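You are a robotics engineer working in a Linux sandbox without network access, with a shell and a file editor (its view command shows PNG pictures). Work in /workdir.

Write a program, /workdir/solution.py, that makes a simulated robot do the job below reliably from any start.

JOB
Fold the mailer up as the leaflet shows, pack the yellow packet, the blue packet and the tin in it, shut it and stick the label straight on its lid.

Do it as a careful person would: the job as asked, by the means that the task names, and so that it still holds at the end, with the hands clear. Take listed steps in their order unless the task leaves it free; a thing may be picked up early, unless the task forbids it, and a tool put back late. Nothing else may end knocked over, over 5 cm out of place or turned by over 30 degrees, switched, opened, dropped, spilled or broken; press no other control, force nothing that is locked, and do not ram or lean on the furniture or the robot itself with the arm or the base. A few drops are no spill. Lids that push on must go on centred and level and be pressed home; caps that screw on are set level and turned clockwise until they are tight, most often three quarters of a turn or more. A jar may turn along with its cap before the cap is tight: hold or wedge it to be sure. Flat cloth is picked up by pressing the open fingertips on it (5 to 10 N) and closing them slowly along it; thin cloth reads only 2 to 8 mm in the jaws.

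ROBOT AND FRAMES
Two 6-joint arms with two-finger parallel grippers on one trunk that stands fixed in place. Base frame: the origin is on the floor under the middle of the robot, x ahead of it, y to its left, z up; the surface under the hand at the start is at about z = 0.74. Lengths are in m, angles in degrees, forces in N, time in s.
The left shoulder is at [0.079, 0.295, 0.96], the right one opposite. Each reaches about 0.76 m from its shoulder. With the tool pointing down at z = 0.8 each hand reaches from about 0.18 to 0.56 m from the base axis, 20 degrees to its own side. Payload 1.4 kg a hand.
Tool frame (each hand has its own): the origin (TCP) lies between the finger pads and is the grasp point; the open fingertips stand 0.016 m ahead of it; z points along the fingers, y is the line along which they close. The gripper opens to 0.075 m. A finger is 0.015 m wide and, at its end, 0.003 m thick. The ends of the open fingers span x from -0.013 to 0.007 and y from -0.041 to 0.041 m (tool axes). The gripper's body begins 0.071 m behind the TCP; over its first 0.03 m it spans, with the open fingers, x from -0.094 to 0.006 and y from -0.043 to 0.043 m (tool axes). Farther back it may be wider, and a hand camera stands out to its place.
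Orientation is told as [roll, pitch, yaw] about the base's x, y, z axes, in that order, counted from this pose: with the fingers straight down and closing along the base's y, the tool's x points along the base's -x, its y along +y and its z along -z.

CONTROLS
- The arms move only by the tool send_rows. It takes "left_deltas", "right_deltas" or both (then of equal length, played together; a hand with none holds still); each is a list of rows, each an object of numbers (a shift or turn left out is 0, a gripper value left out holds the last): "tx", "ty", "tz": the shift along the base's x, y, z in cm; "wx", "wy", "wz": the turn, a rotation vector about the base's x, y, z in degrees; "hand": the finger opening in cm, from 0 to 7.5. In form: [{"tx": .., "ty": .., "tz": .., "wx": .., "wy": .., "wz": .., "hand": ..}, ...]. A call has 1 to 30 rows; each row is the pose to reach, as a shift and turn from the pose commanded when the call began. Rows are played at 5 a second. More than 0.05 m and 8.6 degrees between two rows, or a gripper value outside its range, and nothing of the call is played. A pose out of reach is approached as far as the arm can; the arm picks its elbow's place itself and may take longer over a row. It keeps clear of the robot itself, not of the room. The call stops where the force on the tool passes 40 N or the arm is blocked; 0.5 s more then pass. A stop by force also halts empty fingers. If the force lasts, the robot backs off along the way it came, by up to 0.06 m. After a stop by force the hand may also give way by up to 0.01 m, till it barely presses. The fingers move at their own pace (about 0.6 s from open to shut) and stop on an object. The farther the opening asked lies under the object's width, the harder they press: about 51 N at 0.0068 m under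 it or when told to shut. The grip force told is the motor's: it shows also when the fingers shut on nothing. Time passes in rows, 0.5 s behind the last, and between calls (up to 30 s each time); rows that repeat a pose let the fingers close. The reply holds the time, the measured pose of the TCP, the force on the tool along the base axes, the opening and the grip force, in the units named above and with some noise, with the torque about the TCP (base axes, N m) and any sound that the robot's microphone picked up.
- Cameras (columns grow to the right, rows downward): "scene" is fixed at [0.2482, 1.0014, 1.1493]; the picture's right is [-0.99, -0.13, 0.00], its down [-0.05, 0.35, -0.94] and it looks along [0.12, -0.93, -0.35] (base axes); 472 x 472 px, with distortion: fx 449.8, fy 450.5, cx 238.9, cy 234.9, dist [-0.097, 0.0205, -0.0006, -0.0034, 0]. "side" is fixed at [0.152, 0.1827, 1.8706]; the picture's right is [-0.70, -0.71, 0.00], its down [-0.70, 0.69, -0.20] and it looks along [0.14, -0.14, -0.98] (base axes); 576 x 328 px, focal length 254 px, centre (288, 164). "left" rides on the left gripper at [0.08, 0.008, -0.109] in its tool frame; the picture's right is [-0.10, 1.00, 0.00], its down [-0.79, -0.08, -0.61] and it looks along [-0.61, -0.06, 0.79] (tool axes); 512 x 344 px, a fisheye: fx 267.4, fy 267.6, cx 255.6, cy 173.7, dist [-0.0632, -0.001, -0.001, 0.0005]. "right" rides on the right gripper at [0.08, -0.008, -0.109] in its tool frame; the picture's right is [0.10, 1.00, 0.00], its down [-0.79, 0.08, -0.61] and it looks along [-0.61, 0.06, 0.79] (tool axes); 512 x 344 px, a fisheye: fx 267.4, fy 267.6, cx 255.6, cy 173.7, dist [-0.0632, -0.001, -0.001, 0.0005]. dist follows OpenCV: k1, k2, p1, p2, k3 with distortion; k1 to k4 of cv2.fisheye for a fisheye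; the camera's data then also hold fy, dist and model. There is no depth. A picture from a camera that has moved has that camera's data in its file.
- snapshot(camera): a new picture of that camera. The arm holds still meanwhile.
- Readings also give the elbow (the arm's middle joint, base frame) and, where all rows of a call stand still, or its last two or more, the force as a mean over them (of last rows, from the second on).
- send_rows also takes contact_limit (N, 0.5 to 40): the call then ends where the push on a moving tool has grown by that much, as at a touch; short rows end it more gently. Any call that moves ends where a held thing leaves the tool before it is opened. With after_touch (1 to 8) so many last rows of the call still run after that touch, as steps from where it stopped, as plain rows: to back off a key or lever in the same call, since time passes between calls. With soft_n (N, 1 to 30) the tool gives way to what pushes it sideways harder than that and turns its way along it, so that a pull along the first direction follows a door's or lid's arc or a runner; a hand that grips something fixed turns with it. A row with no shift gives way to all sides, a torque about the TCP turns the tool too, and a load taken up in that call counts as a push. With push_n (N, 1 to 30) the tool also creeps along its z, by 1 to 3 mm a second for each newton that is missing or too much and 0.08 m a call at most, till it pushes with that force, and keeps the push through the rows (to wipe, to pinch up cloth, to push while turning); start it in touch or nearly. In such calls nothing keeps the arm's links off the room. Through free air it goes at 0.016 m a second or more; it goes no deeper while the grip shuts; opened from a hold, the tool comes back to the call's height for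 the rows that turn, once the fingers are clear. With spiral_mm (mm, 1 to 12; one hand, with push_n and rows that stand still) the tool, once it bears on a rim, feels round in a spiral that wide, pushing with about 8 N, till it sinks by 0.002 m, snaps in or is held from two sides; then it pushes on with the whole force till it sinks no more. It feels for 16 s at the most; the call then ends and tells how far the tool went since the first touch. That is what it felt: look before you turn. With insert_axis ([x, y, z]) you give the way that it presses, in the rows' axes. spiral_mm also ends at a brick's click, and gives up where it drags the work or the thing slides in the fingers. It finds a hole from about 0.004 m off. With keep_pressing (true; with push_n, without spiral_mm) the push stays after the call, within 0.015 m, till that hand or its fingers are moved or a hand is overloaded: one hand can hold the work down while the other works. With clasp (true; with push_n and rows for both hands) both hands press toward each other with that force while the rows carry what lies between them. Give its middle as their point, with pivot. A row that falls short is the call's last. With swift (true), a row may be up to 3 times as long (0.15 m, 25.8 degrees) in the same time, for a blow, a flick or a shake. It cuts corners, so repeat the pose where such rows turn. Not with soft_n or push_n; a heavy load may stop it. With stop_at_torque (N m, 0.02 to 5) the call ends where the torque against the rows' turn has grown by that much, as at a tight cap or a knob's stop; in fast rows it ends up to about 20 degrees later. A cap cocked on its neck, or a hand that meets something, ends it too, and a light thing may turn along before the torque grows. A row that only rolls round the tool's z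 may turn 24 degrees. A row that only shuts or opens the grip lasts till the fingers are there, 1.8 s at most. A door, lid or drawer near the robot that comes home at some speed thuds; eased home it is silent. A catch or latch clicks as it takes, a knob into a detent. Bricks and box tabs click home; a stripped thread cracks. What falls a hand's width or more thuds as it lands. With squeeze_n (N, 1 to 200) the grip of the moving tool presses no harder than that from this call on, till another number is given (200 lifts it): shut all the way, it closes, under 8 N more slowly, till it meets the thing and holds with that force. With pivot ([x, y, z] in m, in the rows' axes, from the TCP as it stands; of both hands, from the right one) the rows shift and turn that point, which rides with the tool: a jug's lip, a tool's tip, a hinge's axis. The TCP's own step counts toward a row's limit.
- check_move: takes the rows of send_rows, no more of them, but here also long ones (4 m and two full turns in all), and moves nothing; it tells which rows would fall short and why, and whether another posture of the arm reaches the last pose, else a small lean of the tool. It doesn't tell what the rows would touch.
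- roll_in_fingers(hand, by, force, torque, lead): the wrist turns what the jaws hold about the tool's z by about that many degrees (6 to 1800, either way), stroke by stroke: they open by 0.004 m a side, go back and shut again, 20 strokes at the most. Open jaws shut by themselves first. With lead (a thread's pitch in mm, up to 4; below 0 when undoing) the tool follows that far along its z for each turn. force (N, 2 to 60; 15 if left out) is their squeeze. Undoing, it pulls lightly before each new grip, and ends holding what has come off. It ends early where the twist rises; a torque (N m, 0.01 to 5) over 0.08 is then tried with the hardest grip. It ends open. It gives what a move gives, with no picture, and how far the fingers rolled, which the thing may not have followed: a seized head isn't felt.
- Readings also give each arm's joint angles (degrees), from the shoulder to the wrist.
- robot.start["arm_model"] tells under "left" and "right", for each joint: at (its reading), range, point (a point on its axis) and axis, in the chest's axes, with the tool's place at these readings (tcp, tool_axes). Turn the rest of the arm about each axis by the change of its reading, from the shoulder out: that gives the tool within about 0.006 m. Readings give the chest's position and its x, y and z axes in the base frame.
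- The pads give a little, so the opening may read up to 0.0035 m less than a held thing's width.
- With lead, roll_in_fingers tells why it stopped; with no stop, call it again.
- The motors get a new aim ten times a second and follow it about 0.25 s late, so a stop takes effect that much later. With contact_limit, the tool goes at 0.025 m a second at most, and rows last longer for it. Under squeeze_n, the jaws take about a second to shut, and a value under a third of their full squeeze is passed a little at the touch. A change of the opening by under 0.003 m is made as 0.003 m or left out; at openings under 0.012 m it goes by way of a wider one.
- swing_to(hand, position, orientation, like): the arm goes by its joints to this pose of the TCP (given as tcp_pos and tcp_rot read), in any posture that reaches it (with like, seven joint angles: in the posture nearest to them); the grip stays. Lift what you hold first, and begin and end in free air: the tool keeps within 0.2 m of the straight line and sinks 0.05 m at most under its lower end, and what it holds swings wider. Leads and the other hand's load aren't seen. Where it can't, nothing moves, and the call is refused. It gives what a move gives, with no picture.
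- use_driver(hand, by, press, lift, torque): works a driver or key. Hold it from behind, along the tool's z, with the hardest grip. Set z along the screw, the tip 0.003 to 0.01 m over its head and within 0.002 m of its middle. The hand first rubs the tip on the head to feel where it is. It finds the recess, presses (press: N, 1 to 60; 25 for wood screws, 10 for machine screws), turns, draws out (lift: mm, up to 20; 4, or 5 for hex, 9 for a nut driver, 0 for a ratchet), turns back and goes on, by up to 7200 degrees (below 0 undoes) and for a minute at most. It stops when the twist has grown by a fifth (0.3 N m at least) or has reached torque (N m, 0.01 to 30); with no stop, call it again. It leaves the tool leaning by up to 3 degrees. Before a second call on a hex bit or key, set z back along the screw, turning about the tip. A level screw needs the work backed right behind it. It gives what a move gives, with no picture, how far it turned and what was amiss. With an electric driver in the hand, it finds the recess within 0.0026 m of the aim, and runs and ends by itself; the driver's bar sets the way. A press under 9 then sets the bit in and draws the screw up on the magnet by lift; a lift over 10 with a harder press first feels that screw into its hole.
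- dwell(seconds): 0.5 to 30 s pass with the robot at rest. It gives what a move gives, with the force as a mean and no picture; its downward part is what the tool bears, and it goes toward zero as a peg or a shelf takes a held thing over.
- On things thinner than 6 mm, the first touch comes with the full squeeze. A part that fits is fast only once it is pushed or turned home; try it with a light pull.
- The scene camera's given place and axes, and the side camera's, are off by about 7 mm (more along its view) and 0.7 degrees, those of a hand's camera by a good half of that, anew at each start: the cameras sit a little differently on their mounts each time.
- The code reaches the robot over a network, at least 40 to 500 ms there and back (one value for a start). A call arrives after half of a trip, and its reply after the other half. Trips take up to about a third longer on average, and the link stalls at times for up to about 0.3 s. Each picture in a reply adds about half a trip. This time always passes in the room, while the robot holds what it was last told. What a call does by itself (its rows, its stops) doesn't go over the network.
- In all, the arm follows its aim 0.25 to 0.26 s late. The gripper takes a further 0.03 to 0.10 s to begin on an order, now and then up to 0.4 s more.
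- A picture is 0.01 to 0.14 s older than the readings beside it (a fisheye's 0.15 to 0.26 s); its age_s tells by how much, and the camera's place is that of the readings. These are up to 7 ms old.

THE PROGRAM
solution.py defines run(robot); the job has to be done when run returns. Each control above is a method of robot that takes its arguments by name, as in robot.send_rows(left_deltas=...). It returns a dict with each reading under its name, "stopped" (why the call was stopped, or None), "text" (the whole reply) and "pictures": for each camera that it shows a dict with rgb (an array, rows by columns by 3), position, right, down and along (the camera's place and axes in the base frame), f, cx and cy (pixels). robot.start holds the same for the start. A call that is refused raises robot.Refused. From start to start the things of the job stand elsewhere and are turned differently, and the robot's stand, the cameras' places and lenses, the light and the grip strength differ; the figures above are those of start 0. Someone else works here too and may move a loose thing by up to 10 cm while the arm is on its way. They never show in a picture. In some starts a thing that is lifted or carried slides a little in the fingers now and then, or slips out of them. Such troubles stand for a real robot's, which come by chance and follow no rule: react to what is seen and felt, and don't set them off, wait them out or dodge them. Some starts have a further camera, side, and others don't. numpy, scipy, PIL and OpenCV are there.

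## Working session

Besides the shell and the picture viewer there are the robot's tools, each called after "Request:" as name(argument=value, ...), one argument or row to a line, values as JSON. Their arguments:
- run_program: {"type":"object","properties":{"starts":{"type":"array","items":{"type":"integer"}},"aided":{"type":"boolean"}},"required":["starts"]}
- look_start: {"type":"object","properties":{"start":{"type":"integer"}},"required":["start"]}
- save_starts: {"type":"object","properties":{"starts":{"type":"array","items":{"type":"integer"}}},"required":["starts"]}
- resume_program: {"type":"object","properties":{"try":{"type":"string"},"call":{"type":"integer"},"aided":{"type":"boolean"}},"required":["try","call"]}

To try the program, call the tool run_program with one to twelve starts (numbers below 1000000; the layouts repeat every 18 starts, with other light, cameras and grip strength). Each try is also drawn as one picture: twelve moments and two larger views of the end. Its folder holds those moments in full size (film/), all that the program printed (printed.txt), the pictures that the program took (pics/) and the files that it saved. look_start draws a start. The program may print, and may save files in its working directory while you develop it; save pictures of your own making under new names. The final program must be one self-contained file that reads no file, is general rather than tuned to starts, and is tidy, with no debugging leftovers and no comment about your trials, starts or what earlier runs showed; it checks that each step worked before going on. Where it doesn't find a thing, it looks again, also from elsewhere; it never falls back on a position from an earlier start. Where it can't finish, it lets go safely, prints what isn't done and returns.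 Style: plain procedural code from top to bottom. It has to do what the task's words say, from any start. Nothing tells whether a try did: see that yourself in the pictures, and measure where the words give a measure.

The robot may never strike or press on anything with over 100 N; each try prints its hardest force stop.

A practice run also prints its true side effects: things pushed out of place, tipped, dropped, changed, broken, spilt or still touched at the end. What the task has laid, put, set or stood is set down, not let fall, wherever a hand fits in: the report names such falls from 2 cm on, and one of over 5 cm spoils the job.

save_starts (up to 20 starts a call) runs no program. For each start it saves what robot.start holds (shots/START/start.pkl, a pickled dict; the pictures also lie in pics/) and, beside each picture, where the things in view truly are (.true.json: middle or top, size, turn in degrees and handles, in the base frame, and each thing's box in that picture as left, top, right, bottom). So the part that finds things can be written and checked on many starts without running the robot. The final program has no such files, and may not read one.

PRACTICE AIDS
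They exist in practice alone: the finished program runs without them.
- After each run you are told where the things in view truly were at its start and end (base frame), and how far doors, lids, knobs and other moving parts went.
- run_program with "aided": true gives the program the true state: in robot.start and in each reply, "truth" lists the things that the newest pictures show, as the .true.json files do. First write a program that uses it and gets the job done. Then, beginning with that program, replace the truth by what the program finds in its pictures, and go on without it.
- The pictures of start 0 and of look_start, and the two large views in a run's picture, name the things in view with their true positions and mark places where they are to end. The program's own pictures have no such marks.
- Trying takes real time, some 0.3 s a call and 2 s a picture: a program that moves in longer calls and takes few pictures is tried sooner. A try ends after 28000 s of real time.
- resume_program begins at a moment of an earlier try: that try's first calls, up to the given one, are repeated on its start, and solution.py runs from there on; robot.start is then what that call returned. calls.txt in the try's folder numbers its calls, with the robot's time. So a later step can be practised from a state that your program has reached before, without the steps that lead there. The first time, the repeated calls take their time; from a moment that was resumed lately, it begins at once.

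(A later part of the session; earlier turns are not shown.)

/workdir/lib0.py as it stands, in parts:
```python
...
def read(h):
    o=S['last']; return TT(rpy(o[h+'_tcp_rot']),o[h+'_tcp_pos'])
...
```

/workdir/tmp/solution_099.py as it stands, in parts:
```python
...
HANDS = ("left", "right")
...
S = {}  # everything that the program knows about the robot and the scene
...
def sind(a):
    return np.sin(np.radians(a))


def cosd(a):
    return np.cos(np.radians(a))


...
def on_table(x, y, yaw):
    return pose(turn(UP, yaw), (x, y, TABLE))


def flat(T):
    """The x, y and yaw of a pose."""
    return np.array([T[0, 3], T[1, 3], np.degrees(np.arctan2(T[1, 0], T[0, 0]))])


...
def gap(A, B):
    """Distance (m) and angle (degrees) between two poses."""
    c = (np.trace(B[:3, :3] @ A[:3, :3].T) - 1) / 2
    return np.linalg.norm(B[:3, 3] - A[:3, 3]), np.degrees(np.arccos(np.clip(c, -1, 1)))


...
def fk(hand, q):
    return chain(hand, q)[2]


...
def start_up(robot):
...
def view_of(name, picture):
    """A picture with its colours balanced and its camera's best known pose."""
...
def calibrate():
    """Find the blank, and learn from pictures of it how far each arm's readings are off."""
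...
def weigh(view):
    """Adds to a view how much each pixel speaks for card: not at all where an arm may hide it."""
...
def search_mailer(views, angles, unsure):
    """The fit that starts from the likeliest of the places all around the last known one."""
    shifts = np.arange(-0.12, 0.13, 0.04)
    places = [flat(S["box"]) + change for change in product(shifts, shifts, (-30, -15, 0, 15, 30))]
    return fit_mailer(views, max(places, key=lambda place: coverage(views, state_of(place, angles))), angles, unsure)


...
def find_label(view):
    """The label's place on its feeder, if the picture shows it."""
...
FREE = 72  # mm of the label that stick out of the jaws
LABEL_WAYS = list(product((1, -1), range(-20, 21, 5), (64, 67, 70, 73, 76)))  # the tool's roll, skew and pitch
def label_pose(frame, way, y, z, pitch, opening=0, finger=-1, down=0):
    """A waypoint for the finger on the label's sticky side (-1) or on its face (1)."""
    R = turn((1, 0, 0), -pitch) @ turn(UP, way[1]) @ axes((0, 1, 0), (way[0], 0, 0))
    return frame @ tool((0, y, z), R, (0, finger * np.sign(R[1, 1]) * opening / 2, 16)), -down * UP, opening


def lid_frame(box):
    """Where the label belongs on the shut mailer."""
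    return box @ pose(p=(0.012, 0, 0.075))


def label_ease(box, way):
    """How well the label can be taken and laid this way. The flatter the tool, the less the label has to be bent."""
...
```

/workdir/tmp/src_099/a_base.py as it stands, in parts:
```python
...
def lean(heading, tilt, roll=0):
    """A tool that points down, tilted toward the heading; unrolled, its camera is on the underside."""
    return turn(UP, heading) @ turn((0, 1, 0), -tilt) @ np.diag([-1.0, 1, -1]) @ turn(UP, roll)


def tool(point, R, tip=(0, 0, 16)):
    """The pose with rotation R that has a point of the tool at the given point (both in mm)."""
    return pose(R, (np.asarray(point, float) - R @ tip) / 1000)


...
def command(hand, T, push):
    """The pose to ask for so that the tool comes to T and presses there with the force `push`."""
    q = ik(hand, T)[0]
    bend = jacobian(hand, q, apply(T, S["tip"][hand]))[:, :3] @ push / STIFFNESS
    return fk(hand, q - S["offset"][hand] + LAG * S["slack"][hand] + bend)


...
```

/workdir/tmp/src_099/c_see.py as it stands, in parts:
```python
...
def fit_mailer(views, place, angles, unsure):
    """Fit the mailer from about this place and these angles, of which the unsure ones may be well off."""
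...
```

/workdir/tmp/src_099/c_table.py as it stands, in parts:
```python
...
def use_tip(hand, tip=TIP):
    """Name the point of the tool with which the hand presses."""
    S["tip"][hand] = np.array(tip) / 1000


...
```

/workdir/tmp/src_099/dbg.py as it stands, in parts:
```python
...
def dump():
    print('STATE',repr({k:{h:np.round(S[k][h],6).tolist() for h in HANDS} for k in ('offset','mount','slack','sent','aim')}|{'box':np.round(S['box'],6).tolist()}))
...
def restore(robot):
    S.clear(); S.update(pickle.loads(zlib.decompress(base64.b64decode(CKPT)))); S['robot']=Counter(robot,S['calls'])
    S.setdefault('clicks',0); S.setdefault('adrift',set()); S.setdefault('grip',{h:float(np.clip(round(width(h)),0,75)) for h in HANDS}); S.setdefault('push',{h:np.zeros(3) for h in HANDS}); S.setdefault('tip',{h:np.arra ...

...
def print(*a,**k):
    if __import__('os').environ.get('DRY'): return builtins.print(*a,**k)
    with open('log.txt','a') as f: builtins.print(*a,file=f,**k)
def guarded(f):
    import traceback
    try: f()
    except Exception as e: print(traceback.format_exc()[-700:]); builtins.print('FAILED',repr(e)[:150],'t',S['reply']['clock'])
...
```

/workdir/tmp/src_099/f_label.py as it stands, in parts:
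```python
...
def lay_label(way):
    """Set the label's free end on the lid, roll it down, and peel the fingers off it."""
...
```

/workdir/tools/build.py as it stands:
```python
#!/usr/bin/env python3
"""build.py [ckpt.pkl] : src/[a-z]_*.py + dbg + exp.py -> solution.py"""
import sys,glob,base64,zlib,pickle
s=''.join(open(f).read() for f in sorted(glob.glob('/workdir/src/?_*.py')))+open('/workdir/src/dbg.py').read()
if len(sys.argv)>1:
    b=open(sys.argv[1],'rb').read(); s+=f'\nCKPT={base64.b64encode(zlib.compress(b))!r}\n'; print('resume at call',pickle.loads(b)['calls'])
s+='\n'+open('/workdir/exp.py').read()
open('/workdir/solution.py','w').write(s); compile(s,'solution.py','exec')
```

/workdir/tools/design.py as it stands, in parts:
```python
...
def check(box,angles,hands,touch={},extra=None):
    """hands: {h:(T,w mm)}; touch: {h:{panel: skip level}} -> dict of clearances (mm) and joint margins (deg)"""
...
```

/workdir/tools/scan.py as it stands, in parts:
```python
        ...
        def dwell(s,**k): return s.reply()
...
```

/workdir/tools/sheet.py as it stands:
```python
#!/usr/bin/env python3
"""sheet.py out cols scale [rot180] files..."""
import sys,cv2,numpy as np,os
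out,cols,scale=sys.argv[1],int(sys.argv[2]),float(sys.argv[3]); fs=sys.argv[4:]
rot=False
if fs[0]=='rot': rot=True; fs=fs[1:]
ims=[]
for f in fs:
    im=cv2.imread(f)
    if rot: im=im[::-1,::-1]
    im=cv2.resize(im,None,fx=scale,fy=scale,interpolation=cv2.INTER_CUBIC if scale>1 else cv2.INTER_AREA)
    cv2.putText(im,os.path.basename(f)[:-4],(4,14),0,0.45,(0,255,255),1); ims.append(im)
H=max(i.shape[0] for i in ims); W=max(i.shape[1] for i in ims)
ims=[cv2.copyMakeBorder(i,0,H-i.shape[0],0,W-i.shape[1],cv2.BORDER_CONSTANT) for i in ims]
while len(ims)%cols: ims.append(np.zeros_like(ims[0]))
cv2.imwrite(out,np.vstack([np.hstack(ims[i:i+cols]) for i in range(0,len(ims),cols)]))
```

```bash
cd /workdir; cat src/c_see.py; cat tools/geo.py | head -40
```

```text
# ---------------------------------------------------------------- seeing the mailer

def dense(outline):
    """Points (m) closely spaced round an outline (mm)."""
    corners = np.c_[outline, np.zeros(len(outline))] / 1000
    return np.vstack([np.linspace(a, b, int(np.linalg.norm(b - a) / 0.006) + 1, endpoint=False)
                      for a, b in zip(corners, np.roll(corners, -1, 0))])


LOOPS = [dense(panel[3]) for panel in PANELS.values()]
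RIM = np.vstack(LOOPS)
RIM_STEP = np.vstack([np.roll(loop, -1, 0) - loop for loop in LOOPS])
RIM_PANEL = np.concatenate([np.full(len(loop), i) for i, loop in enumerate(LOOPS)])
HINGES = list(PANELS)[1:]


def panel_frames(state):
    """The panels' poses for a state: the mailer's x, y and yaw, then its hinges' angles."""
    frames = folded(dict(zip(HINGES, state[3:])))
    return on_table(*state[:3]) @ np.array([frames[name] for name in PANELS])


def placed(frames, panels, points):
    return np.einsum("nij,nj->ni", frames[panels, :3, :3], points) + frames[panels, :3, 3]


def silhouette(view, frames, T):
    """Where the mailer would show, and the rims of the panels' faces that are turned to the camera."""
    inner = ((T[:3, 3] - frames[:, :3, 3]) * frames[:, :3, 2]).sum(1) > CARD / 2
    rim = RIM + np.outer(inner[RIM_PANEL], UP * CARD)
    pixels = project(view, placed(frames, RIM_PANEL, rim), T)
    mask = np.zeros(view["light"].shape, np.uint8)
    for i in range(len(LOOPS)):
        cv2.fillPoly(mask, [np.round(pixels[RIM_PANEL == i] * 16).astype(np.int32)], 1, shift=4)
    return mask, rim


def weigh(view):
    """Adds to a view how much each pixel speaks for card: not at all where an arm may hide it."""
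    hidden = np.zeros(view["light"].shape, np.uint8)
    for hand in set(HANDS) - {view["name"]}:
        for centre, radius in zip(*balls(hand, true_pose(hand))):
            sight = centre - view["pose"][:3, 3]
            if unit(sight) @ view["pose"][:3, 2] > 0.1:
                pixel = np.round(project(view, centre)).astype(int).tolist()
                cv2.circle(hidden, pixel, int(view["f"] * radius / np.linalg.norm(sight)), 1, -1)
    level = np.percentile(view["light"], 70)
    pink = np.clip((view["pink"] - 0.17) * 12, -1, 1)
    telling = np.where(pink > 0, view["light"] > 0.2 * level, (view["light"] > 0.55 * level) & (hidden == 0))
    view["evidence"] = pink * telling
    view["hidden"] = hidden * (pink < 0)
    return view


def coverage(views, state):
    """The area (m2) of card that the state's silhouettes cover, less that of anything else."""
    frames, area = panel_frames(state), 0
    for view in views:
        pixel = max(np.linalg.norm(view["pose"][:3, 3] - frames[0, :3, 3]), 0.15) / view["f"]
        area += view["evidence"][silhouette(view, frames, view["pose"])[0] > 0].sum() * pixel ** 2
    return area


def rough_fit(views, state, spread):
    """Climb to the state with the best coverage."""
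    def score(x):
        return coverage(views, x) - 2e-5 * (((x - state) / spread) ** 2).sum()

    best, top = state, score(state)
    for size in (1.5, 0.7, 0.3):
        for _ in range(4):
            before = top
            for step in np.diag(spread * size)[np.r_[True, True, True, spread[3:] > 6]]:
                for x in (best + step, best - step):
                    best, top = max((best, top), (x, score(x)), key=lambda pair: pair[1])
            if top == before:
                break
    return best


def outline_edges(view, frames, T, reach):
    """Silhouette points (panel, place on it, normal in the picture, edge found there), and how many were in sight."""
    mask, rim = silhouette(view, frames, T)
    points = rim + RIM_STEP / 2
    pixels = project(view, placed(frames, RIM_PANEL, points), T)
    along = project(view, placed(frames, RIM_PANEL, points + RIM_STEP / 2), T) - pixels
    normals = along[:, ::-1] * [1, -1] / (np.linalg.norm(along, axis=1, keepdims=True) + 1e-9)
    ahead, behind = (sum(sample(mask, pixels + normals * d * sg, 1) for d in (1.6, 5)) for sg in (1, -1))
    normals[behind < ahead] *= -1
    outermost = (np.minimum(ahead, behind) == 0) & (np.maximum(ahead, behind) > 0)
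    keep = np.flatnonzero(outermost & (sample(view["hidden"], pixels + 3 * normals, 1) == 0))
    offsets, found = pink_edges(view, pixels[keep], normals[keep], reach)
    outside, inside = (sample(view["evidence"], pixels[keep] + d * normals[keep]) for d in (3, -3))
    in_sight = found | (abs(outside * inside) > 0.3)
    keep = keep[found]
    edges = pixels[keep] + normals[keep] * offsets[found, None]
    return (RIM_PANEL[keep], points[keep], normals[keep], edges), in_sight.sum()


def fine_fit(views, state, expected, spread):
    """Fit state and cameras to the pink edges. Gives the state, its doubt and the share of outline that agrees."""
    loose = [[0.012] * 3 + [0.008] * 3 if v["name"] == "scene" else [0.003] * 3 + [0.001] * 3 for v in views]
    scale, count = np.r_[spread, np.ravel(loose)], len(state)
    x = np.r_[state - expected, np.zeros(6 * len(views))] / scale

    def unpack(x):
        values = x * scale
        cameras = [v["pose"] @ nudge(n) for v, n in zip(views, values[count:].reshape(-1, 6))]
        return panel_frames(expected + values[:count]), cameras

    def misfit(x):
        frames, poses = unpack(x)
        return np.concatenate([((project(v, placed(frames, panels, points), T) - target) * normals).sum(1)
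                               for v, T, (panels, points, normals, target) in zip(views, poses, edges)])

    for reach in (20, 14, 9, 6, 4, 3):
        frames, poses = unpack(x)
        edges, in_sight = zip(*(outline_edges(v, frames, T, reach) for v, T in zip(views, poses)))
        errors = misfit(x)
        slopes = np.stack([(misfit(x + step) - errors) / 1e-3 for step in np.eye(len(x)) * 1e-3], 1)
        step = np.zeros(len(x))
        for _ in range(6):
            weights = 0.25 / (1 + ((errors + slopes @ step) / (reach / 4)) ** 2) ** 1.5
            stiffness = (slopes.T * weights) @ slopes + np.eye(len(x))
            step = -np.linalg.solve(stiffness, (slopes.T * weights) @ errors + x)
        x = x + step
    doubt = np.sqrt(np.diag(np.linalg.inv(stiffness))) * scale
    share = (abs(errors + slopes @ step) < 1.5).sum() / (sum(in_sight) + 10)
    return expected + (x * scale)[:count], doubt[:count], share


def state_of(place, angles):
    return np.r_[place, [angles[name] for name in HINGES]]


def fit_mailer(views, place, angles, unsure):
    """Fit the mailer from about this place and these angles, of which the unsure ones may be well off."""
    expected = state_of(place, angles)
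    spread = state_of((0.02, 0.02, 8), {name: 15 if name in unsure else 3 for name in HINGES})
    fit = fine_fit(views, expected, expected, spread)
    if fit[2] < 0.85:
        fit = max(fit, fine_fit(views, rough_fit(views, expected, spread), expected, spread), key=lambda f: f[2])
    return fit


def mailer_views():
    return [weigh(look(name)) for name in ("left", "right", "scene")]


def is_sound(fit):
    return fit[2] > 0.55 and fit[1][:2].max() < 0.003


def keep_fit(fit, unsure):
    """Take over a fit if it is sound, and tell whether it is."""
    if is_sound(fit):
        S["box"] = on_table(*fit[0][:3])
        S["angles"].update({name: fit[0][3 + HINGES.index(name)] for name in unsure})
    return is_sound(fit)


def locate(*unsure):
    """Take the mailer's place, and the angles of the hinges named, from new pictures."""
    views = mailer_views()
    fit = fit_mailer(views, flat(S["box"]), S["angles"], unsure)
    seen(views, unsure, *fit)  #DBG
    return keep_fit(fit, unsure)


def search_mailer(views, angles, unsure):
    """The fit that starts from the likeliest of the places all around the last known one."""
    shifts = np.arange(-0.12, 0.13, 0.04)
    places = [flat(S["box"]) + change for change in product(shifts, shifts, (-30, -15, 0, 15, 30))]
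    print("#DBG wide search")
    return fit_mailer(views, max(places, key=lambda place: coverage(views, state_of(place, angles))), angles, unsure)


def expect(angles):
    """Locate the mailer after a step that should have turned hinges to about these angles, but may not have."""
    views, before = mailer_views(), dict(S["angles"])
    S["angles"].update(angles)
    fit = fit_mailer(views, flat(S["box"]), S["angles"], angles)
    as_before, as_hoped = (coverage(views, state_of(fit[0][:3], hinges)) for hinges in (before, S["angles"]))
    if not is_sound(fit) or as_before > as_hoped + 0.001:
        unchanged = fit_mailer(views, flat(S["box"]), before, angles)
        print("#DBG unchanged?", fit[2], unchanged[2])
        fit = unchanged if is_sound(unchanged) else fit
    if fit[2] < 0.5:
        fit = max(fit, *(search_mailer(views, hinges, angles) for hinges in (before, S["angles"])), key=lambda f: f[2])
    seen(views, tuple(angles), *fit)  #DBG
    keep_fit(fit, angles)


def find_mailer(*unsure):
    """Locate the mailer while no hand holds it; if it is not where it was, search around, then also from higher up."""
    for _ in range(3):
        views = mailer_views()
        fit = fit_mailer(views, flat(S["box"]), S["angles"], unsure)
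        if not is_sound(fit) or fit[2] < 0.62:
            fit = max(fit, search_mailer(views, S["angles"], unsure), key=lambda f: f[2])
        seen(views, unsure, *fit)  #DBG
        if keep_fit(fit, unsure):
            return
        for hand in HANDS:
            higher = shifted(S["aim"][hand], UP * 0.05)
            if can_reach(hand, higher):
                go(hand, higher, rest=4)
    raise Failed("the mailer is not to be seen")


# ---------------------------------------------------------------- seeing the goods and the label

GOOD = np.array([116.0, 46, 16])
HUES = {"yellow packet": 70, "blue packet": 223, "tin": 25}
LABEL_HEIGHT = 0.075


def colour_mask(view, name, points):
    """Which of the points show the good's colour."""
    red, green, blue = view["tint"].transpose(2, 0, 1)
    hue, strength = np.degrees(np.arctan2(green - blue, red - green)), np.hypot(green - blue, red - green)
    coloured = (abs(wrap(hue - HUES[name])) < 13) & (strength > 0.24)
    return (sample(coloured.astype(np.float32), project(view, points)) > 0.5).astype(np.uint8)


def find_good(view, name):
    """The good's place, if the picture shows all of it lying flat."""
    cell = 0.0015
    grid = plane((0.5, 0.3), 0.45, cell, GOOD[2] / 2000)
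    mask = colour_mask(view, name, grid)
    mask = cv2.morphologyEx(cv2.morphologyEx(mask, cv2.MORPH_CLOSE, np.ones((5, 5))), cv2.MORPH_OPEN, np.ones((2, 2)))
    for contour in cv2.findContours(mask, cv2.RETR_EXTERNAL, cv2.CHAIN_APPROX_SIMPLE)[0]:
        corners = grid[0, 0, :2] + (cv2.boxPoints(cv2.minAreaRect(contour))[:, ::-1] - 0.5) * cell
        short, long = sorted([corners[1] - corners[0], corners[2] - corners[1]], key=np.linalg.norm)
        place = on_table(*corners.mean(0), np.degrees(np.arctan2(long[1], long[0])))
        sight = apply(inv(place), view["pose"][:3, 3])
        extra = np.linalg.norm([long, short], axis=1) * 1000 - GOOD[:2] - GOOD[2] * abs(sight[:2] / sight[2])
        if -10 < extra.min() and extra.max() < 7:
            return place
    return None


def note_goods(view):
    """Update the places of the unpacked goods that the picture shows. Gives their names."""
    places = {name: find_good(view, name) for name in HUES if name not in S["packed"]}
    places = {name: place for name, place in places.items() if place is not None}
    for name, place in places.items(): dbg_place(name, place)  #DBG
    S["goods"].update(places)
    return set(places)


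def slide_in_fingers(name, tilt):
    """How far (mm) the good in the left hand has slid along its length, if that is more than a little."""
    view = look("left")
    place = fk("left", view["joints"] + S["offset"]["left"]) @ inv(good_grasp(np.eye(4), tilt))
    top = np.array(list(product(range(-130, 131, 2), range(-24, 25, 2), [GOOD[2]])))
    along = top[colour_mask(view, name, apply(place, top[None] / 1000))[0] > 0, 0]
    ends = np.percentile(along, (1, 99)) + 5 if len(along) > 100 else np.zeros(2)
    print("#DBG slide", name, len(along), ends.round())
    juts_out = np.abs(ends).max() > 76  # glare can hide an end, but cannot make the good look longer
    return ends.mean() if juts_out and abs(ends.mean()) > 20 else 0


def rectangle(x, near, far):
    return np.array([(-x, near), (x, near), (x, far), (-x, far)]) / 1000


def find_label(view):
    """The label's place on its feeder, if the picture shows it."""
    patches = [(rectangle(58, -19, 95), -1), (rectangle(30, -19, 45), 2)]
    middle, reach, cell, yaws = (0.42, -0.3), 0.42, 0.004, np.arange(0, 360, 6)
    for _ in range(2):
        grid = plane(middle, reach, cell, LABEL_HEIGHT)
        level = 0.6 * np.percentile(view["light"], 70)
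        above_fingers = view["light"][:int(view["cy"])]
        evidence = np.clip(3 * np.log((sample(above_fingers, project(view, grid), level) + 1) / level), -1, 1)
        place, share = match(evidence, grid, patches, yaws)
        middle, reach, cell, yaws = place[:2, 3], 0.13, 0.0008, flat(place)[2] + np.arange(-7, 7.1, 0.5)
    return shifted(place, UP * LABEL_HEIGHT) if share > 0.75 else None


def fit_label(view, place):
    """The label's exact place from its three edges on the dark feeder; None if they are not there."""
    points, tangents = along_edges(rectangle(30, -45, 45), 0.003)
    points, tangents = (np.c_[v, np.zeros(len(v))][points[:, 1] > -0.017] for v in (points, tangents))
    for reach in (30, 15, 6, 3):
        camera = inv(place) @ view["pose"]
        pixels, normals = image_normals(view, points, tangents, np.cross(tangents, UP), camera)
        steps = np.arange(-reach - 2, reach + 2.1, 0.25)
        light = sample(view["light"], pixels[:, None] + normals[:, None] * steps[:, None])
        drop = light[:, :-16] - light[:, 16:]
        good = drop.max(1) > 0.5 * np.percentile(light, 90)
        target = pixels + normals * steps[8:-8][drop.argmax(1), None]

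        def misfit(x):
            errors = ((project(view, points, inv(nudge(x)) @ camera) - target) * normals).sum(1)
            return np.r_[errors[good], x[[0, 1, 5]] * 300]

        fit = least_squares(misfit, np.zeros(6), loss="cauchy", f_scale=reach / 3, x_scale=0.01)
        place = place @ nudge(fit.x)
    print("#DBG fit_label", (abs(fit.fun[:-3]) < 1.2).sum() / len(points), apply(inv(S["feeder"]), place[:3, 3]) * 1000)
    if (abs(fit.fun[:-3]) < 1.2).sum() < 0.85 * len(points):
        return None
    return pose(turn(UP, flat(place)[2]), place[:3, 3])


def find_stuck_label(view):
    """The label's x, y and yaw on the shut lid, if the picture shows it there."""
    grid = plane(S["box"][:2, 3], 0.12, 0.001, LABEL_HEIGHT)
    plain = np.clip((0.17 - sample(view["pink"], project(view, grid), 1)) * 12, -1, 1)
    patches = [(rectangle(44, -45, 45), -1), (rectangle(30, -45, 45), 1)]
    place, share = match(plain, grid, patches, flat(S["box"])[2] + np.arange(-20, 20.1, 1))
    print("#DBG stuck", share, flat(inv(S["box"]) @ place))
    return flat(inv(S["box"]) @ place) if share > 0.6 else None
import numpy as np, cv2, json, pickle, glob
from scipy.spatial.transform import Rotation as Rot
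def load_pic(path):
    c=json.load(open(path[:-4]+'.json')); c={k:(np.array(v) if isinstance(v,list) else v) for k,v in c.items()}
    c['rgb']=cv2.imread(path)[:,:,::-1].copy(); return c
def cam_pose(c):
    R=np.stack([c['right'],c['down'],c['along']],1); U,_,V=np.linalg.svd(R); return U@V,np.array(c['position'],float)
def proj_cam(c,P):
    x,y,z=P[...,0],P[...,1],P[...,2]; fx=c['f']; fy=c.get('fy',fx); m=c.get('model')
    if m=='fisheye':
        r=np.hypot(x,y)+1e-12; t=np.arctan2(r,z); k=c['dist']; t2=t*t
        s=t*(1+t2*(k[0]+t2*(k[1]+t2*(k[2]+t2*k[3]))))/r; u,v=x*s,y*s
    else:
        z=np.maximum(z,1e-6); u,v=x/z,y/z
        if m=='radial':
            k1,k2,p1,p2,k3=c['dist']; r2=u*u+v*v; s=1+r2*(k1+r2*(k2+r2*k3))
            u,v=u*s+2*p1*u*v+p2*(r2+2*u*u),v*s+p1*(r2+2*v*v)+2*p2*u*v
    return np.stack([fx*u+c['cx'],fy*v+c['cy']],-1)
def project(c,P,pose=None):
    R,p=pose if pose is not None else cam_pose(c)
    return proj_cam(c,(np.asarray(P)-p)@R)
def Rz(d): return Rot.from_euler('z',d,degrees=True).as_matrix()
def truth(s):
    th={}
    for f in glob.glob(f'/workdir/shots/{s}/pics/*.true.json'):
        for x in json.load(open(f))['things']:
            n=x['name']
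            if n=='packet' and n in th and th[n]['centre']!=x['centre']: n='packet2'
            th[n]=x
    return th
```

```bash
cd /workdir; ls runs/100_start335/pics/*.png | xargs -n1 basename | tr '\n' ' ' | cut -c1-700; echo; ls runs/100_start335/pics/*.png | xargs -n1 basename | tail -24 | tr '\n' ' '; cat runs/100_start335/pics/657_right.json; grep -n "def search_label" -A22 src/*.py; grep -n "^def at\b" -A8 src/*.py;  grep -n "^def at(" -A30 src/*.py | head -70; tail -50 src/e_lid.py
```

```text
000_left.png 000_right.png 000_scene.png 000_side.png 002_scene.png 003_left.png 004_right.png 007_left.png 010_left.png 012_left.png 015_left.png 017_left.png 021_left.png 024_left.png 026_left.png 032_right.png 035_right.png 037_right.png 041_right.png 044_right.png 046_right.png 049_right.png 053_right.png 058_right.png 062_left.png 065_left.png 067_left.png 075_left.png 083_left.png 085_left.png 093_left.png 095_left.png 103_left.png 105_left.png 112_left.png 120_left.png 122_left.png 129_left.png 131_left.png 139_left.png 141_left.png 148_left.png 155_left.png 160_left.png 161_right.png 162_scene.png 170_left.png 171_right.png 172_scene.png 174_left.png 175_right.png 176_scene.png 184_l

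600_right.png 601_scene.png 607_left.png 608_right.png 609_scene.png 619_left.png 620_right.png 621_scene.png 628_left.png 629_right.png 630_scene.png 633_right.png 639_left.png 640_right.png 641_scene.png 644_right.png 657_right.png 659_left.png 660_right.png 661_scene.png 675_left.png 676_right.png 677_scene.png 699_right.png {"position": [0.4142, -0.3839, 1.0408], "right": [-0.8521, 0.3139, -0.4187], "down": [0.0636, 0.8563, 0.5125], "along": [0.5195, 0.4101, -0.7496], "f": 267.4, "cx": 255.6, "cy": 173.7, "fy": 267.6, "dist": [-0.0632, -0.001, -0.001, 0.0005], "model": "fisheye", "age_s": 0.233}src/c_table.py:67:def search_label():
src/c_table.py-68-    """Look for the label where it last was, then all over the table's right part."""
src/c_table.py-69-    near = [S["feeder"][:2, 3]] if S["feeder"][2, 3] else []
src/c_table.py-70-    for x, y in near + RIGHT_LOOKOUTS:
src/c_table.py-71-        place = find_label(overlook("right", np.array([x, y, TABLE + LABEL_HEIGHT]), 0.28))
src/c_table.py-72-        if place is not None:
src/c_table.py-73-            S["feeder"] = place
src/c_table.py-74-            dbg_place("label", place)  #DBG
src/c_table.py-75-            return
src/c_table.py-76-    raise Failed("the label was not found")
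src/c_table.py-77-
src/c_table.py-78-
src/c_table.py-79-def good_grasp(place, tilt):
src/c_table.py-80-    """The left tool astride a good that lies at this place, tilted along its length."""
src/c_table.py-81-    return place @ tool((0, 0, 3.5 + 6 * sind(tilt)), lean(0, tilt))
src/c_table.py-82-
src/c_table.py-83-
src/c_table.py-84-def can_grasp(place, tilt):
src/c_table.py-85-    grasp = good_grasp(place, tilt)
src/c_table.py-86-    return all(can_reach("left", T, 10) for T in (grasp, shifted(grasp, UP * 0.04), backed(grasp, 100)))
src/c_table.py-87-
src/c_table.py-88-
src/c_table.py-89-def way_to_grasp(place, tilts=(18, 22, 26)):
src/c_table.py:8:def at(point, R, tip=TIP):
src/c_table.py-9-    """The tool's pose with its tip at a point of the mailer's frame."""
src/c_table.py-10-    return S["box"] @ tool(point, R, tip)
src/c_table.py-11-
src/c_table.py-12-
src/c_table.py-13-def pushing(x, y, z):
src/c_table.py-14-    """A force or a shift along the mailer's axes."""
src/c_table.py-15-    return S["box"][:3, :3] @ np.array([x, y, z], float)
src/c_table.py-16-
src/c_table.py:8:def at(point, R, tip=TIP):
src/c_table.py-9-    """The tool's pose with its tip at a point of the mailer's frame."""
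src/c_table.py-10-    return S["box"] @ tool(point, R, tip)
src/c_table.py-11-
src/c_table.py-12-
src/c_table.py-13-def pushing(x, y, z):
src/c_table.py-14-    """A force or a shift along the mailer's axes."""
src/c_table.py-15-    return S["box"][:3, :3] @ np.array([x, y, z], float)
src/c_table.py-16-
src/c_table.py-17-
src/c_table.py-18-def use_tip(hand, tip=TIP):
src/c_table.py-19-    """Name the point of the tool with which the hand presses."""
src/c_table.py-20-    S["tip"][hand] = np.array(tip) / 1000
src/c_table.py-21-
src/c_table.py-22-
src/c_table.py-23-def tip_place(hand):
src/c_table.py-24-    return apply(inv(S["box"]) @ true_pose(hand), S["tip"][hand]) * 1000
src/c_table.py-25-
src/c_table.py-26-
src/c_table.py-27-def is_resisted(hand):
src/c_table.py-28-    """Whether something bears the hand's push; in free air the soft arm runs ahead of its aim."""
src/c_table.py-29-    ahead = apply(true_pose(hand), S["tip"][hand]) - apply(S["aim"][hand], S["tip"][hand])
src/c_table.py-30-    print("#DBG ahead %.1f" % (ahead @ unit(S["push"][hand]) * 1000))
src/c_table.py-31-    return ahead @ unit(S["push"][hand]) < 0.0085
src/c_table.py-32-
src/c_table.py-33-
src/c_table.py-34-def travel(hand, T, grip=None, **options):
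src/c_table.py-35-    """To a pose by the joints."""
src/c_table.py-36-    go(hand, joint_path(hand, S["aim"][hand], T), grip, **options)
src/c_table.py-37-
src/c_table.py-38-
    if S["angles"]["lid"] > 65:
        return True
    find_mailer("lid", "tuck")
    return False


def press_lid():
    """Press the lid home near its front edge."""
    R, z = lean(0, 22), max(on_panel("lid", 0, 212)[2] + 4, 78)
    go("left", at((0, -30, z + 40), R), 0, rest=0)
    press("left", 0, -30, R, (0, 0, -2), z)
    go("left", [(at((0, -30, 77), R), -load * UP) for load in (4, 12)], step=0.004, rest=5)
    sh("left", "home")  #DBG
    went_down = tip_place("left")[2] < 82
    let_up("left", 60, 0.006)
    go("left", at((-70, -45, 170), R), OPEN)
    expect({"lid": 90})
    return went_down and S["angles"]["lid"] > 82


def pack():
    """The goods go in one after the other."""
    repeat(lean_lid, "the lid could not be bent back")
    let_go("left", 40, 70)
    go("left", at((-190, -20, 110), lean(0, 20)))
    checkpoint("lean")  #DBG
    for name in HUES:
        repeat(pack_good, f"the {name} slipped again and again", name, times=4)


def fold_flaps():
    """Fold the tuck flap and both wings in on the upright lid."""
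    find_mailer("lid")
    repeat(hold_wing, "the lid could not be grasped")
    nod_lid()
    expect({"lid": 0})
    repeat(fold_tuck, "the tuck flap could not be folded")
    repeat(fold_wing, "the right wing could not be folded", "right")
    repeat(steady_front, "the front wall could not be grasped")
    let_go("left", 40, 105)
    locate("lid")
    repeat(fold_wing, "the left wing could not be folded", "left", 24)
    go("right", S["aim"]["right"], 30)
    go("right", [shifted(backed(S["aim"]["right"], 30), UP * 0.04), shifted(S["aim"]["right"], pushing(0.13, 0, 0.05))])
    find_mailer("lid")


def shut():
    repeat(lower_lid, "the lid could not be tucked in")
    repeat(press_lid, "the lid does not go home")
```

```bash
cd /workdir; cat > tmp/rebuild.py <<'E'
import sys,glob,json,pickle,cv2,numpy as np
run_dir=sys.argv[1]
exec(open('/workdir/tmp/solution_099.py').read())
def load(f):
    c=json.load(open(f[:-4]+'.json')); c['rgb']=cv2.imread(f)[:,:,::-1].copy(); return c
files=sorted(glob.glob(run_dir+'/pics/*.png'))
class R: pass
r=R(); r.start={'pictures':{f.split('_')[-1][:-4]:load(f) for f in files if '/000_' in f}}
for h,y in(('left',.2),('right',-.1)): r.start[h+'_tcp_rot']=[0,0,0]; r.start[h+'_tcp_pos']=[.33,y,.98]
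start_up(r)
it=iter([f for f in files if '/000_' not in f])
def look(n):
    f=next(it); assert n in f,(n,f); return view_of(n,load(f))
glide=move=go=lambda *a,**k:None
calibrate()
print({h:np.degrees(S['offset'][h]).round(2) for h in HANDS})
P=lambda n:view_of(n.split('_')[1],load(f'{run_dir}/pics/{n}.png'))
S['feeder']=find_label(P('633_right')); print('feeder',flat(S['feeder']))
v=P('657_right'); T=fk('right',v['joints']+S['offset']['right']); print(T)
v=P('660_right'); Tr=fk('right',v['joints']+S['offset']['right'])
v=P('659_left'); Tl=fk('left',v['joints']+S['offset']['left'])
S['aim']={'left':Tl,'right':Tr}
S['angles'].update({'front':90,'back':90,'lid':90,'tuck':90}|{h+' '+k:90 for h in HANDS for k in('front ear','back ear','outer','top','inner','wing')})
true_pose=lambda h,T=None:S['aim'][h]
views=[weigh(P(n)) for n in('659_left','660_right','661_scene')]
S['box']=on_table(.43,-.06,-80)
fit=search_mailer(views,S['angles'],()); print(fit[0][:3],fit[2]); S['box']=on_table(*fit[0][:3])
way=max(LABEL_WAYS,key=lambda way:label_ease(S['box'],way)); print(way)
W=label_pose(lid_frame(S['box']),way,46.5-FREE*cosd(60),FREE*sind(60)+45,60)[0]; print(gap(W,Tr))
st={k:v for k,v in S.items() if k not in('robot','reply')}; st['way']=way; st['calls']=629; st['reply']={}
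pickle.dump(st,open('/workdir/tmp/ck335.pkl','wb'))
E
python3 tmp/rebuild.py runs/100_start335; python3 tools/sheet.py tmp/a.png 3 1 runs/100_start335/pics/{657_right,660_right,659_left,676_right,675_left,699_right}.png
```

```text
{'left': array([-0.72,  0.18, -0.26, -0.49, -0.34,  0.8 ]), 'right': array([-0.11, -0.  ,  0.5 , -2.36, -0.46, -1.9 ])}
feeder [   0.4732   -0.3236 -115.5   ]
[[-0.42177349 -0.81343443  0.40053908  0.4921104 ]
 [-0.90669605  0.37689337 -0.18935061 -0.33048357]
 [ 0.00306378 -0.44303027 -0.89650142  0.93738281]
 [ 0.          0.          0.          1.        ]]
[ 4.34455104e-01 -5.93583582e-02 -8.19032603e+01] 0.9644322845417237
(1, 0, 64)
(np.float64(0.008106764166216565), np.float64(0.13755186032435615))
```

View /workdir/tmp/a.png

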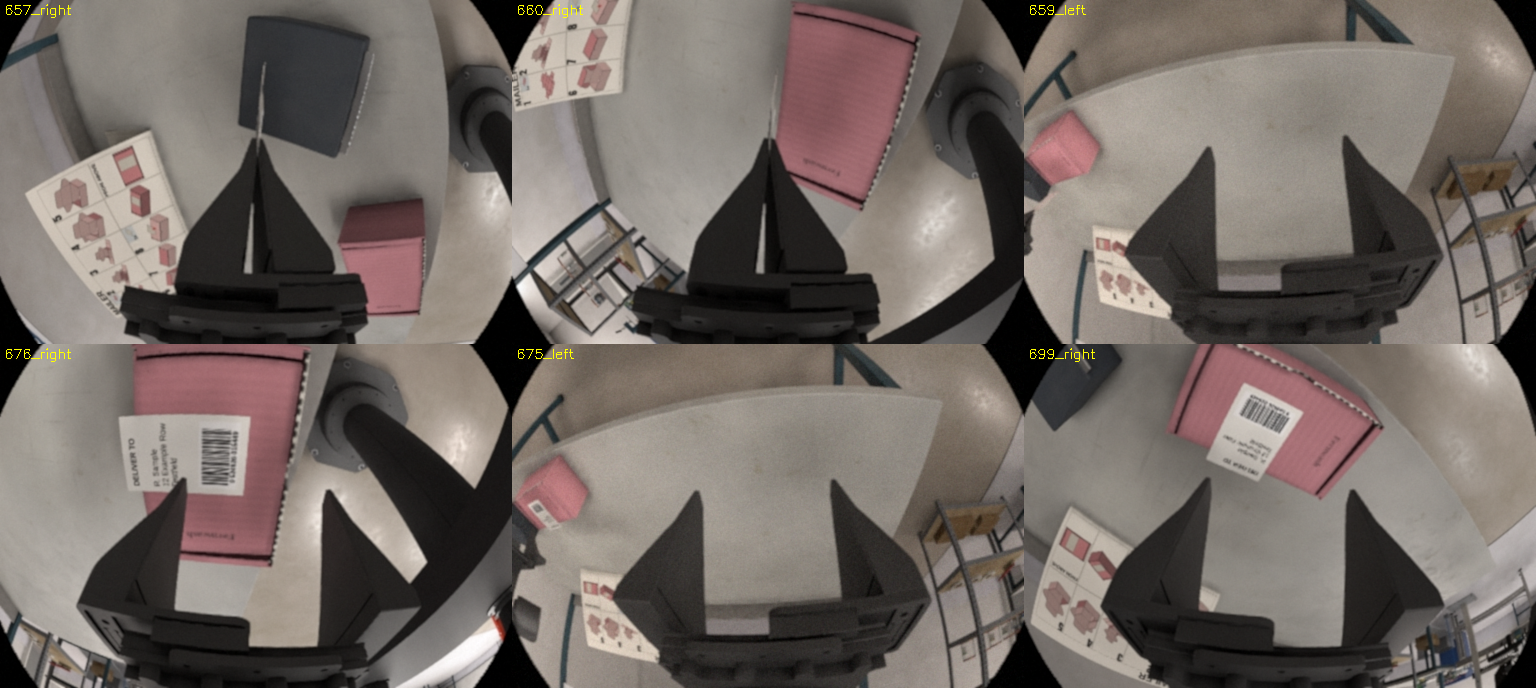

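```bash
cd /workdir; cat >> tmp/rebuild.py <<'E'
S['aim']={h:fk(h,P(n)['joints']+S['offset'][h]) for h,n in(('left','639_left'),('right','640_right'))}
views=[weigh(P(n)) for n in('639_left','640_right','641_scene')]
fit=fit_mailer(views,flat(S['box']),S['angles'],()); print('known',fit[0][:3],fit[2]); st['box']=on_table(*fit[0][:3])
W=label_pose(lid_frame(st['box']),way,46.5-FREE*cosd(60),FREE*sind(60)+45,60)[0]; print(gap(W,Tr))
st['aim']={'left':Tl,'right':Tr}; st['grip']={'left':75,'right':0}
pickle.dump(st,open('/workdir/tmp/ck335.pkl','wb'))
E
python3 tmp/rebuild.py runs/100_start335 | tail -2
cat > tmp/des.py <<'E'
import sys; sys.path.insert(0,'/workdir/tools')
from design import *
ANG={'front':90,'back':90,'lid':90,'tuck':90}|{h+' '+k:90 for h in HANDS for k in('front ear','back ear','outer','top','inner','wing')}
cases=[((.434,-.06,-82),(1,0,64)),((.45,-.065,-72),(-1,0,64)),((.416,.005,-83),(1,5,64)),((.47,-.06,-62),(-1,0,64)),((.46,-.06,-82),(1,-10,64)),((.40,.03,-82),(1,15,64))]
for heading,tilt,roll,y in product((0,-15,-30,-45),(35,45,55,65),(0,),(30,)):
    out=[]
    for b,way in cases:
        box=on_table(*b); L=lid_frame(box); Tl=L@tool((-5,y,0),lean(heading,tilt,roll)); m=[]
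        for v in((-22,7,60),(-22,7,90,30),(22,0,95,44,1)):
            Tr,_,w=label_pose(L,way,*v); c=check(box,ANG,{'left':(Tl,0),'right':(Tr,w)},{'left':{'lid':2},'right':{'lid':3}})
            m.append(c['hands'][0])
        out.append('h%.0f/%.0f j%.0f c%.0f'%(m[0],m[1],c['l joint'][0],c['l card'][0]))
    print(heading,tilt,roll,y,' | '.join(out))
E
python3 tmp/des.py; grep -h "way (" runs/09[0-8]*/log.txt | awk '{print $3,$4,$5,$7,$8,$9,$10,$11}' | sort | uniq | head -70
```

```text
known [ 4.34434313e-01 -6.51361912e-02 -8.21061052e+01] 0.9606060606060606
(np.float64(0.003394551188826298), np.float64(0.12933834614942707))
0 35 0 30 h6/-64 j41 c17 | h11/-14 j41 c17 | h10/-56 j59 c17 | h11/-14 j41 c17 | h4/-58 j30 c17 | h11/-52 j61 c17
0 45 0 30 h7/-68 j54 c16 | h11/-24 j56 c16 | h11/-53 j53 c16 | h11/-24 j57 c16 | h-6/-65 j45 c16 | h13/-28 j52 c16
0 55 0 30 h11/-50 j49 c14 | h17/-15 j57 c14 | h12/-31 j44 c14 | h17/-15 j64 c14 | h-8/-68 j48 c14 | h14/-13 j43 c14
0 65 0 30 h11/-22 j42 c11 | h26/1 j51 c11 | h13/-14 j36 c11 | h26/1 j55 c11 | h4/-54 j41 c11 | h16/-14 j35 c11
-15 35 0 30 h9/-76 j29 c13 | h9/-14 j31 c13 | h9/-69 j47 c13 | h9/-14 j33 c13 | h7/-50 j14 c13 | h10/-35 j51 c13
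-15 45 0 30 h14/-47 j40 c11 | h15/-8 j45 c11 | h13/-39 j46 c11 | h15/-8 j48 c11 | h12/-73 j28 c11 | h14/-18 j46 c11
-15 55 0 30 h16/-21 j39 c10 | h23/-3 j45 c10 | h16/-14 j36 c10 | h23/-3 j51 c10 | h15/-52 j38 c10 | h18/-14 j35 c10
-15 65 0 30 h19/-14 j30 c7 | h40/-5 j37 c7 | h21/-14 j26 c7 | h40/-5 j44 c7 | h16/-22 j29 c7 | h24/-14 j25 c7
-30 35 0 30 h8/-63 j8 c10 | h9/-14 j14 c10 | h9/-62 j31 c10 | h9/-14 j19 c10 | h-13/-44 j-22 c10 | h8/-41 j35 c10
-30 45 0 30 h17/-48 j16 c9 | h16/-7 j26 c9 | h16/-39 j32 c9 | h16/-7 j33 c9 | h-2/-48 j-18 c9 | h16/-14 j31 c9
-30 55 0 30 h23/-24 j21 c7 | h33/-1 j35 c7 | h21/-13 j28 c7 | h33/-1 j40 c7 | h16/-39 j-3 c7 | h22/-14 j26 c7
-30 65 0 30 h28/-14 j23 c5 | h38/-1 j26 c5 | h28/-14 j21 c5 | h38/-1 j31 c5 | h26/-25 j1 c5 | h31/-13 j18 c5
-45 35 0 30 h6/-60 j-25 c10 | h11/-14 j-22 c10 | h8/-42 j12 c10 | h11/-14 j-18 c10 | h-15/-54 j-36 c10 | h9/-39 j17 c10
-45 45 0 30 h18/-43 j-27 c7 | h24/-8 j-20 c7 | h19/-24 j5 c7 | h24/-8 j4 c7 | h-4/-61 j-38 c7 | h19/-14 j10 c7
-45 55 0 30 h29/-22 j-31 c6 | h35/-2 j-20 c6 | h29/-18 j-10 c6 | h35/-2 j13 c6 | h9/-45 j-43 c6 | h30/-14 j2 c6
-45 65 0 30 h37/-6 j-37 c3 | h35/9 j-22 c3 | h37/-8 j-24 c3 | h35/9 j19 c3 | h24/-31 j-50 c3 | h37/-6 j-15 c3
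(-1, 0) 13.880778903891962 0.4662 -0.0519 -64.6627]  
(-1, 0) 14.12433621328635 0.4601 -0.0598 -61.4356]  
(-1, 0) 14.681388439978974 0.4581 -0.0601 -62.4316]  
(-1, 0) 14.910528778127452 0.453 -0.0542 -62.4776]  
(-1, 0, 64) [ 0.4449 -0.062 -72.4137] 
(-1, 0, 64) [ 0.4496 -0.0641 -71.887 ]
(-1, 0, 64) [ 0.4531 -0.0697 -72.0378] 
(-1, 0, 64) [ 0.4537 -0.0643 -71.705 ]
(1, -10, 76) [ 0.4421 -0.0616 -71.7941] 
(1, 0) 16.773528571254854 0.4468 -0.0611 -70.985 ] 
(1, 0) 17.882377731828054 0.4244 -0.0679 -82.355 ] 
(1, 0) 18.13773983239408 0.4505 -0.0664 -71.8947]  
(1, 0) 20.0 0.4286 -0.0511 -81.6888]  
(1, 0, 64) [ 0.3991 -0.0673 -82.2969] 
(1, 0, 64) [ 0.4223 -0.0677 -81.8129] 
(1, 0, 64) [ 0.4269 -0.0507 -81.4691] 
(1, 0, 64) [ 0.4278 -0.0658 -81.9262] 
(1, 0, 64) [ 0.4301 -0.0665 -81.6078] 
(1, 0, 64) [ 0.4318 -0.0676 -81.235 ]
(1, 0, 64) [ 0.432 -0.0513 -80.822 ]
(1, 0, 64) [ 0.432 -0.07 -81.9855] 
(1, 0, 64) [ 0.4329 -0.0678 -81.7527] 
(1, 0, 64) [ 0.4329 -0.0678 -82.2639] 
(1, 0, 64) [ 0.433 -0.0648 -81.9334] 
(1, 0, 64) [ 0.4336 -0.0672 -81.6901] 
(1, 0, 64) [ 0.4354 -0.0661 -81.3986] 
(1, 0, 64) [ 0.4354 -0.068 -81.8539] 
(1, 0, 64) [ 0.4361 -0.0682 -81.5925] 
(1, 0, 64) [ 0.4362 -0.0658 -81.3499] 
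(1, 0, 64) [ 0.4367 -0.0638 -81.6189] 
(1, 0, 64) [ 0.4374 -0.0688 -81.2349] 
(1, 0, 67) [ 0.4281 -0.0691 -82.046 ]
(1, 0, 67) [ 0.4377 -0.0656 -81.4157] 
(1, 0, 73) [ 0.4339 -0.07 -82.0454] 
(1, 0, 76) [ 0.4369 -0.0673 -81.4892] 
(1, 0, 76) [ 0.4413 -0.0644 -81.6541] 
(1, 10) 15.121167313648584 0.4158 0.0057 -82.3246]  
(1, 10) 16.0 0.4101 0.0059 -81.9537]  
(1, 20) 12.0 0.4291 -0.0636 -81.9227]  
(1, 5) 18.0 0.4268 -0.0662 -82.6037]  
(1, 5, 64) [ 0.416 0.005 -82.8386] 
```

```bash
cd /workdir; cat > exp.py <<'E'
def run(robot):
    def f():
        restore(robot); S['reply']=robot.start; S['truth']=robot.start.get('truth')
        if 'right_tcp_pos' not in S['reply']: S['reply']=S['robot'].dwell(seconds=.5)
        for h in HANDS: S['sent'][h]=command(h,S['aim'][h],np.zeros(3))
        S['adrift']={'left','right'}
        way=S['way']; use_tip('right')
        lay_label(way)
    guarded(f)
E
python3 tools/build.py tmp/ck335.pkl
```

```text
resume at call 629
```

Request:
resume_program(
  try="100_start335",
  call=629,
  aided=true,
)

```text
start 335: the program crashed; ended at 1063 s after 0 calls; force stops 0; side effects: rm label is still touched; picture: runs/101_start335/film.png
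truly, at the start (base frame, m): mailer middle [0.533, -0.013, 0.741], turned 61.0 degrees; packet middle [0.494, 0.351, 0.748], turned 68.0 degrees; mailer inside top [0.53, -0.011, 0.743], turned 61.0 degrees; packet middle [0.715, 0.333, 0.748], turned 73.0 degrees; tin middle [0.676, 0.487, 0.748], turned 86.0 degrees; label middle [0.467, -0.322, 0.815], turned -115.0 degrees; label feeder middle [0.502, -0.339, 0.777], turned -115.0 degrees; mailer left inner wall middle [0.433, -0.193, 0.741], turned to 0.0 degrees (shut 90.0, open 0.0); mailer left wall top middle [0.452, -0.159, 0.741], turned to 0.0 degrees (shut 90.0, open 0.0); mailer left outer wall middle [0.471, -0.124, 0.741], turned to -0.0 degrees (shut 90.0, open 0.0); mailer left back ear middle [0.401, -0.067, 0.741], turned to 0.0 degrees (shut 90.0, open 0.0); mailer left front ear middle [0.557, -0.154, 0.741], turned to -0.0 degrees (shut 90.0, open 0.0)
truly, at the end (base frame, m): mailer middle [0.427, -0.066, 0.741], turned -82.0 degrees; packet middle [0.425, -0.068, 0.751], turned -80.0 degrees; mailer inside top [0.431, -0.065, 0.743], turned -82.0 degrees; packet middle [0.423, -0.067, 0.767], turned -82.0 degrees; tin middle [0.423, -0.066, 0.783], turned -81.0 degrees; label middle [0.449, -0.075, 0.894], turned -82.0 degrees; mailer lid middle [0.427, -0.066, 0.812], turned to 91.4 degrees (shut 90.0, open 0.0); mailer right wall top middle [0.439, -0.153, 0.815], turned to 88.6 degrees (shut 90.0, open 0.0); mailer left wall top middle [0.415, 0.021, 0.815], turned to 88.4 degrees (shut 90.0, open 0.0); mailer right lid wing middle [0.44, -0.141, 0.785], turned to 97.1 degrees (shut 90.0, open 0.0); mailer back wall middle [0.48, -0.059, 0.778], turned to 91.0 degrees (shut 90.0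, open 0.0); mailer tuck flap middle [0.376, -0.073, 0.777], turned to 88.2 degrees (shut 90.0, open 0.0); mailer front wall middle [0.373, -0.073, 0.778], turned to 89.3 degrees (shut 90.0, open 0.0); mailer right inner wall middle [0.439, -0.149, 0.779], turned to 90.8 degrees (shut 90.0, open 0.0); mailer right outer wall middle [0.44, -0.156, 0.778], turned to 89.6 degrees (shut 90.0, open 0.0); mailer left lid wing middle [0.418, 0.013, 0.785], turned to 90.7 degrees (shut 90.0, open 0.0)
truly, parts that move: mailer left inner wall turns from 90 (shut) to 0 (open) degrees: 0 at the start, 0 to 111.9 on the way, 91 at the end; mailer left wall top turns from 90 (shut) to 0 (open) degrees: 0 at the start, 0 to 99.1 on the way, 88.4 at the end; mailer left outer wall turns from 90 (shut) to 0 (open) degrees: -0 at the start, -0.4 to 90.4 on the way, 89.6 at the end; mailer left back ear turns from 90 (shut) to 0 (open) degrees: 0 at the start, -7 to 165.4 on the way, 89.5 at the end; mailer left front ear turns from 90 (shut) to 0 (open) degrees: -0 at the start, -9.3 to 166.2 on the way, 89.5 at the end; mailer right lid wing turns from 90 (shut) to 0 (open) degrees: 0 at the start, 0 to 169.9 on the way, 97.1 at the end; mailer tuck flap turns from 90 (shut) to 0 (open) degrees: -0 at the start, -0 to 139.1 on the way, 88.2 at the end; mailer lid turns from 90 (shut) to 0 (open) degrees: -0 at the start, -48.8 to 91.5 on the way, 91.4 at the end
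Traceback (most recent call last):
  File "solution.py", line 2427, in guarded
    try: f()
         ~^^
  File "solution.py", line 2446, in f
    restore(robot); S['reply']=robot.start; S['truth']=robot.start.get('truth')
    ~~~~~~~^^^^^^^
  File "solution.py", line 2359, in restore
    S.setdefault('clicks',0); S.setdefault('adrift',set()); S.setdefault('grip',{h:float(np.clip(round(width(h)),0,75)) for h in HANDS}); S.setdefault('push',{h:np.zeros(3) for h in HANDS}); S.setdefault('tip',{h:np.array([0,0,.016]) for h in HANDS})
                                                                                                       ~~~~~^^^
  File "solution.py", line 261, in width
    return S["reply"][hand + "_grip_width"] * 1000
           ~~~~~~~~~~^^^^^^^^^^^^^^^^^^^^^^
KeyError: 'left_grip_width'

During handling of the above exception, another exception occurred:

Traceback (most recent call last):
  File "solution.py", line 2452, in run
    guarded(f)
    ~~~~~~~^^^
  File "solution.py", line 2428, in guarded
    except Exception as e: print(traceback.format_exc()[-700:]); builtins.print('FAILED',repr(e)[:150],'t',S['reply']['clock'])
                                                                                                           ~~~~~~~~~~^^^^^^^^^
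KeyError: 'clock'
```

```bash
cd /workdir; python3 - <<'E'
import pickle
s=pickle.load(open('tmp/ck335.pkl','rb')); s['reply']={'left_grip_width':.075,'right_grip_width':0.,'clock':0}; pickle.dump(s,open('tmp/ck335.pkl','wb'))
E
python3 tools/build.py tmp/ck335.pkl
```

```text
resume at call 629
```

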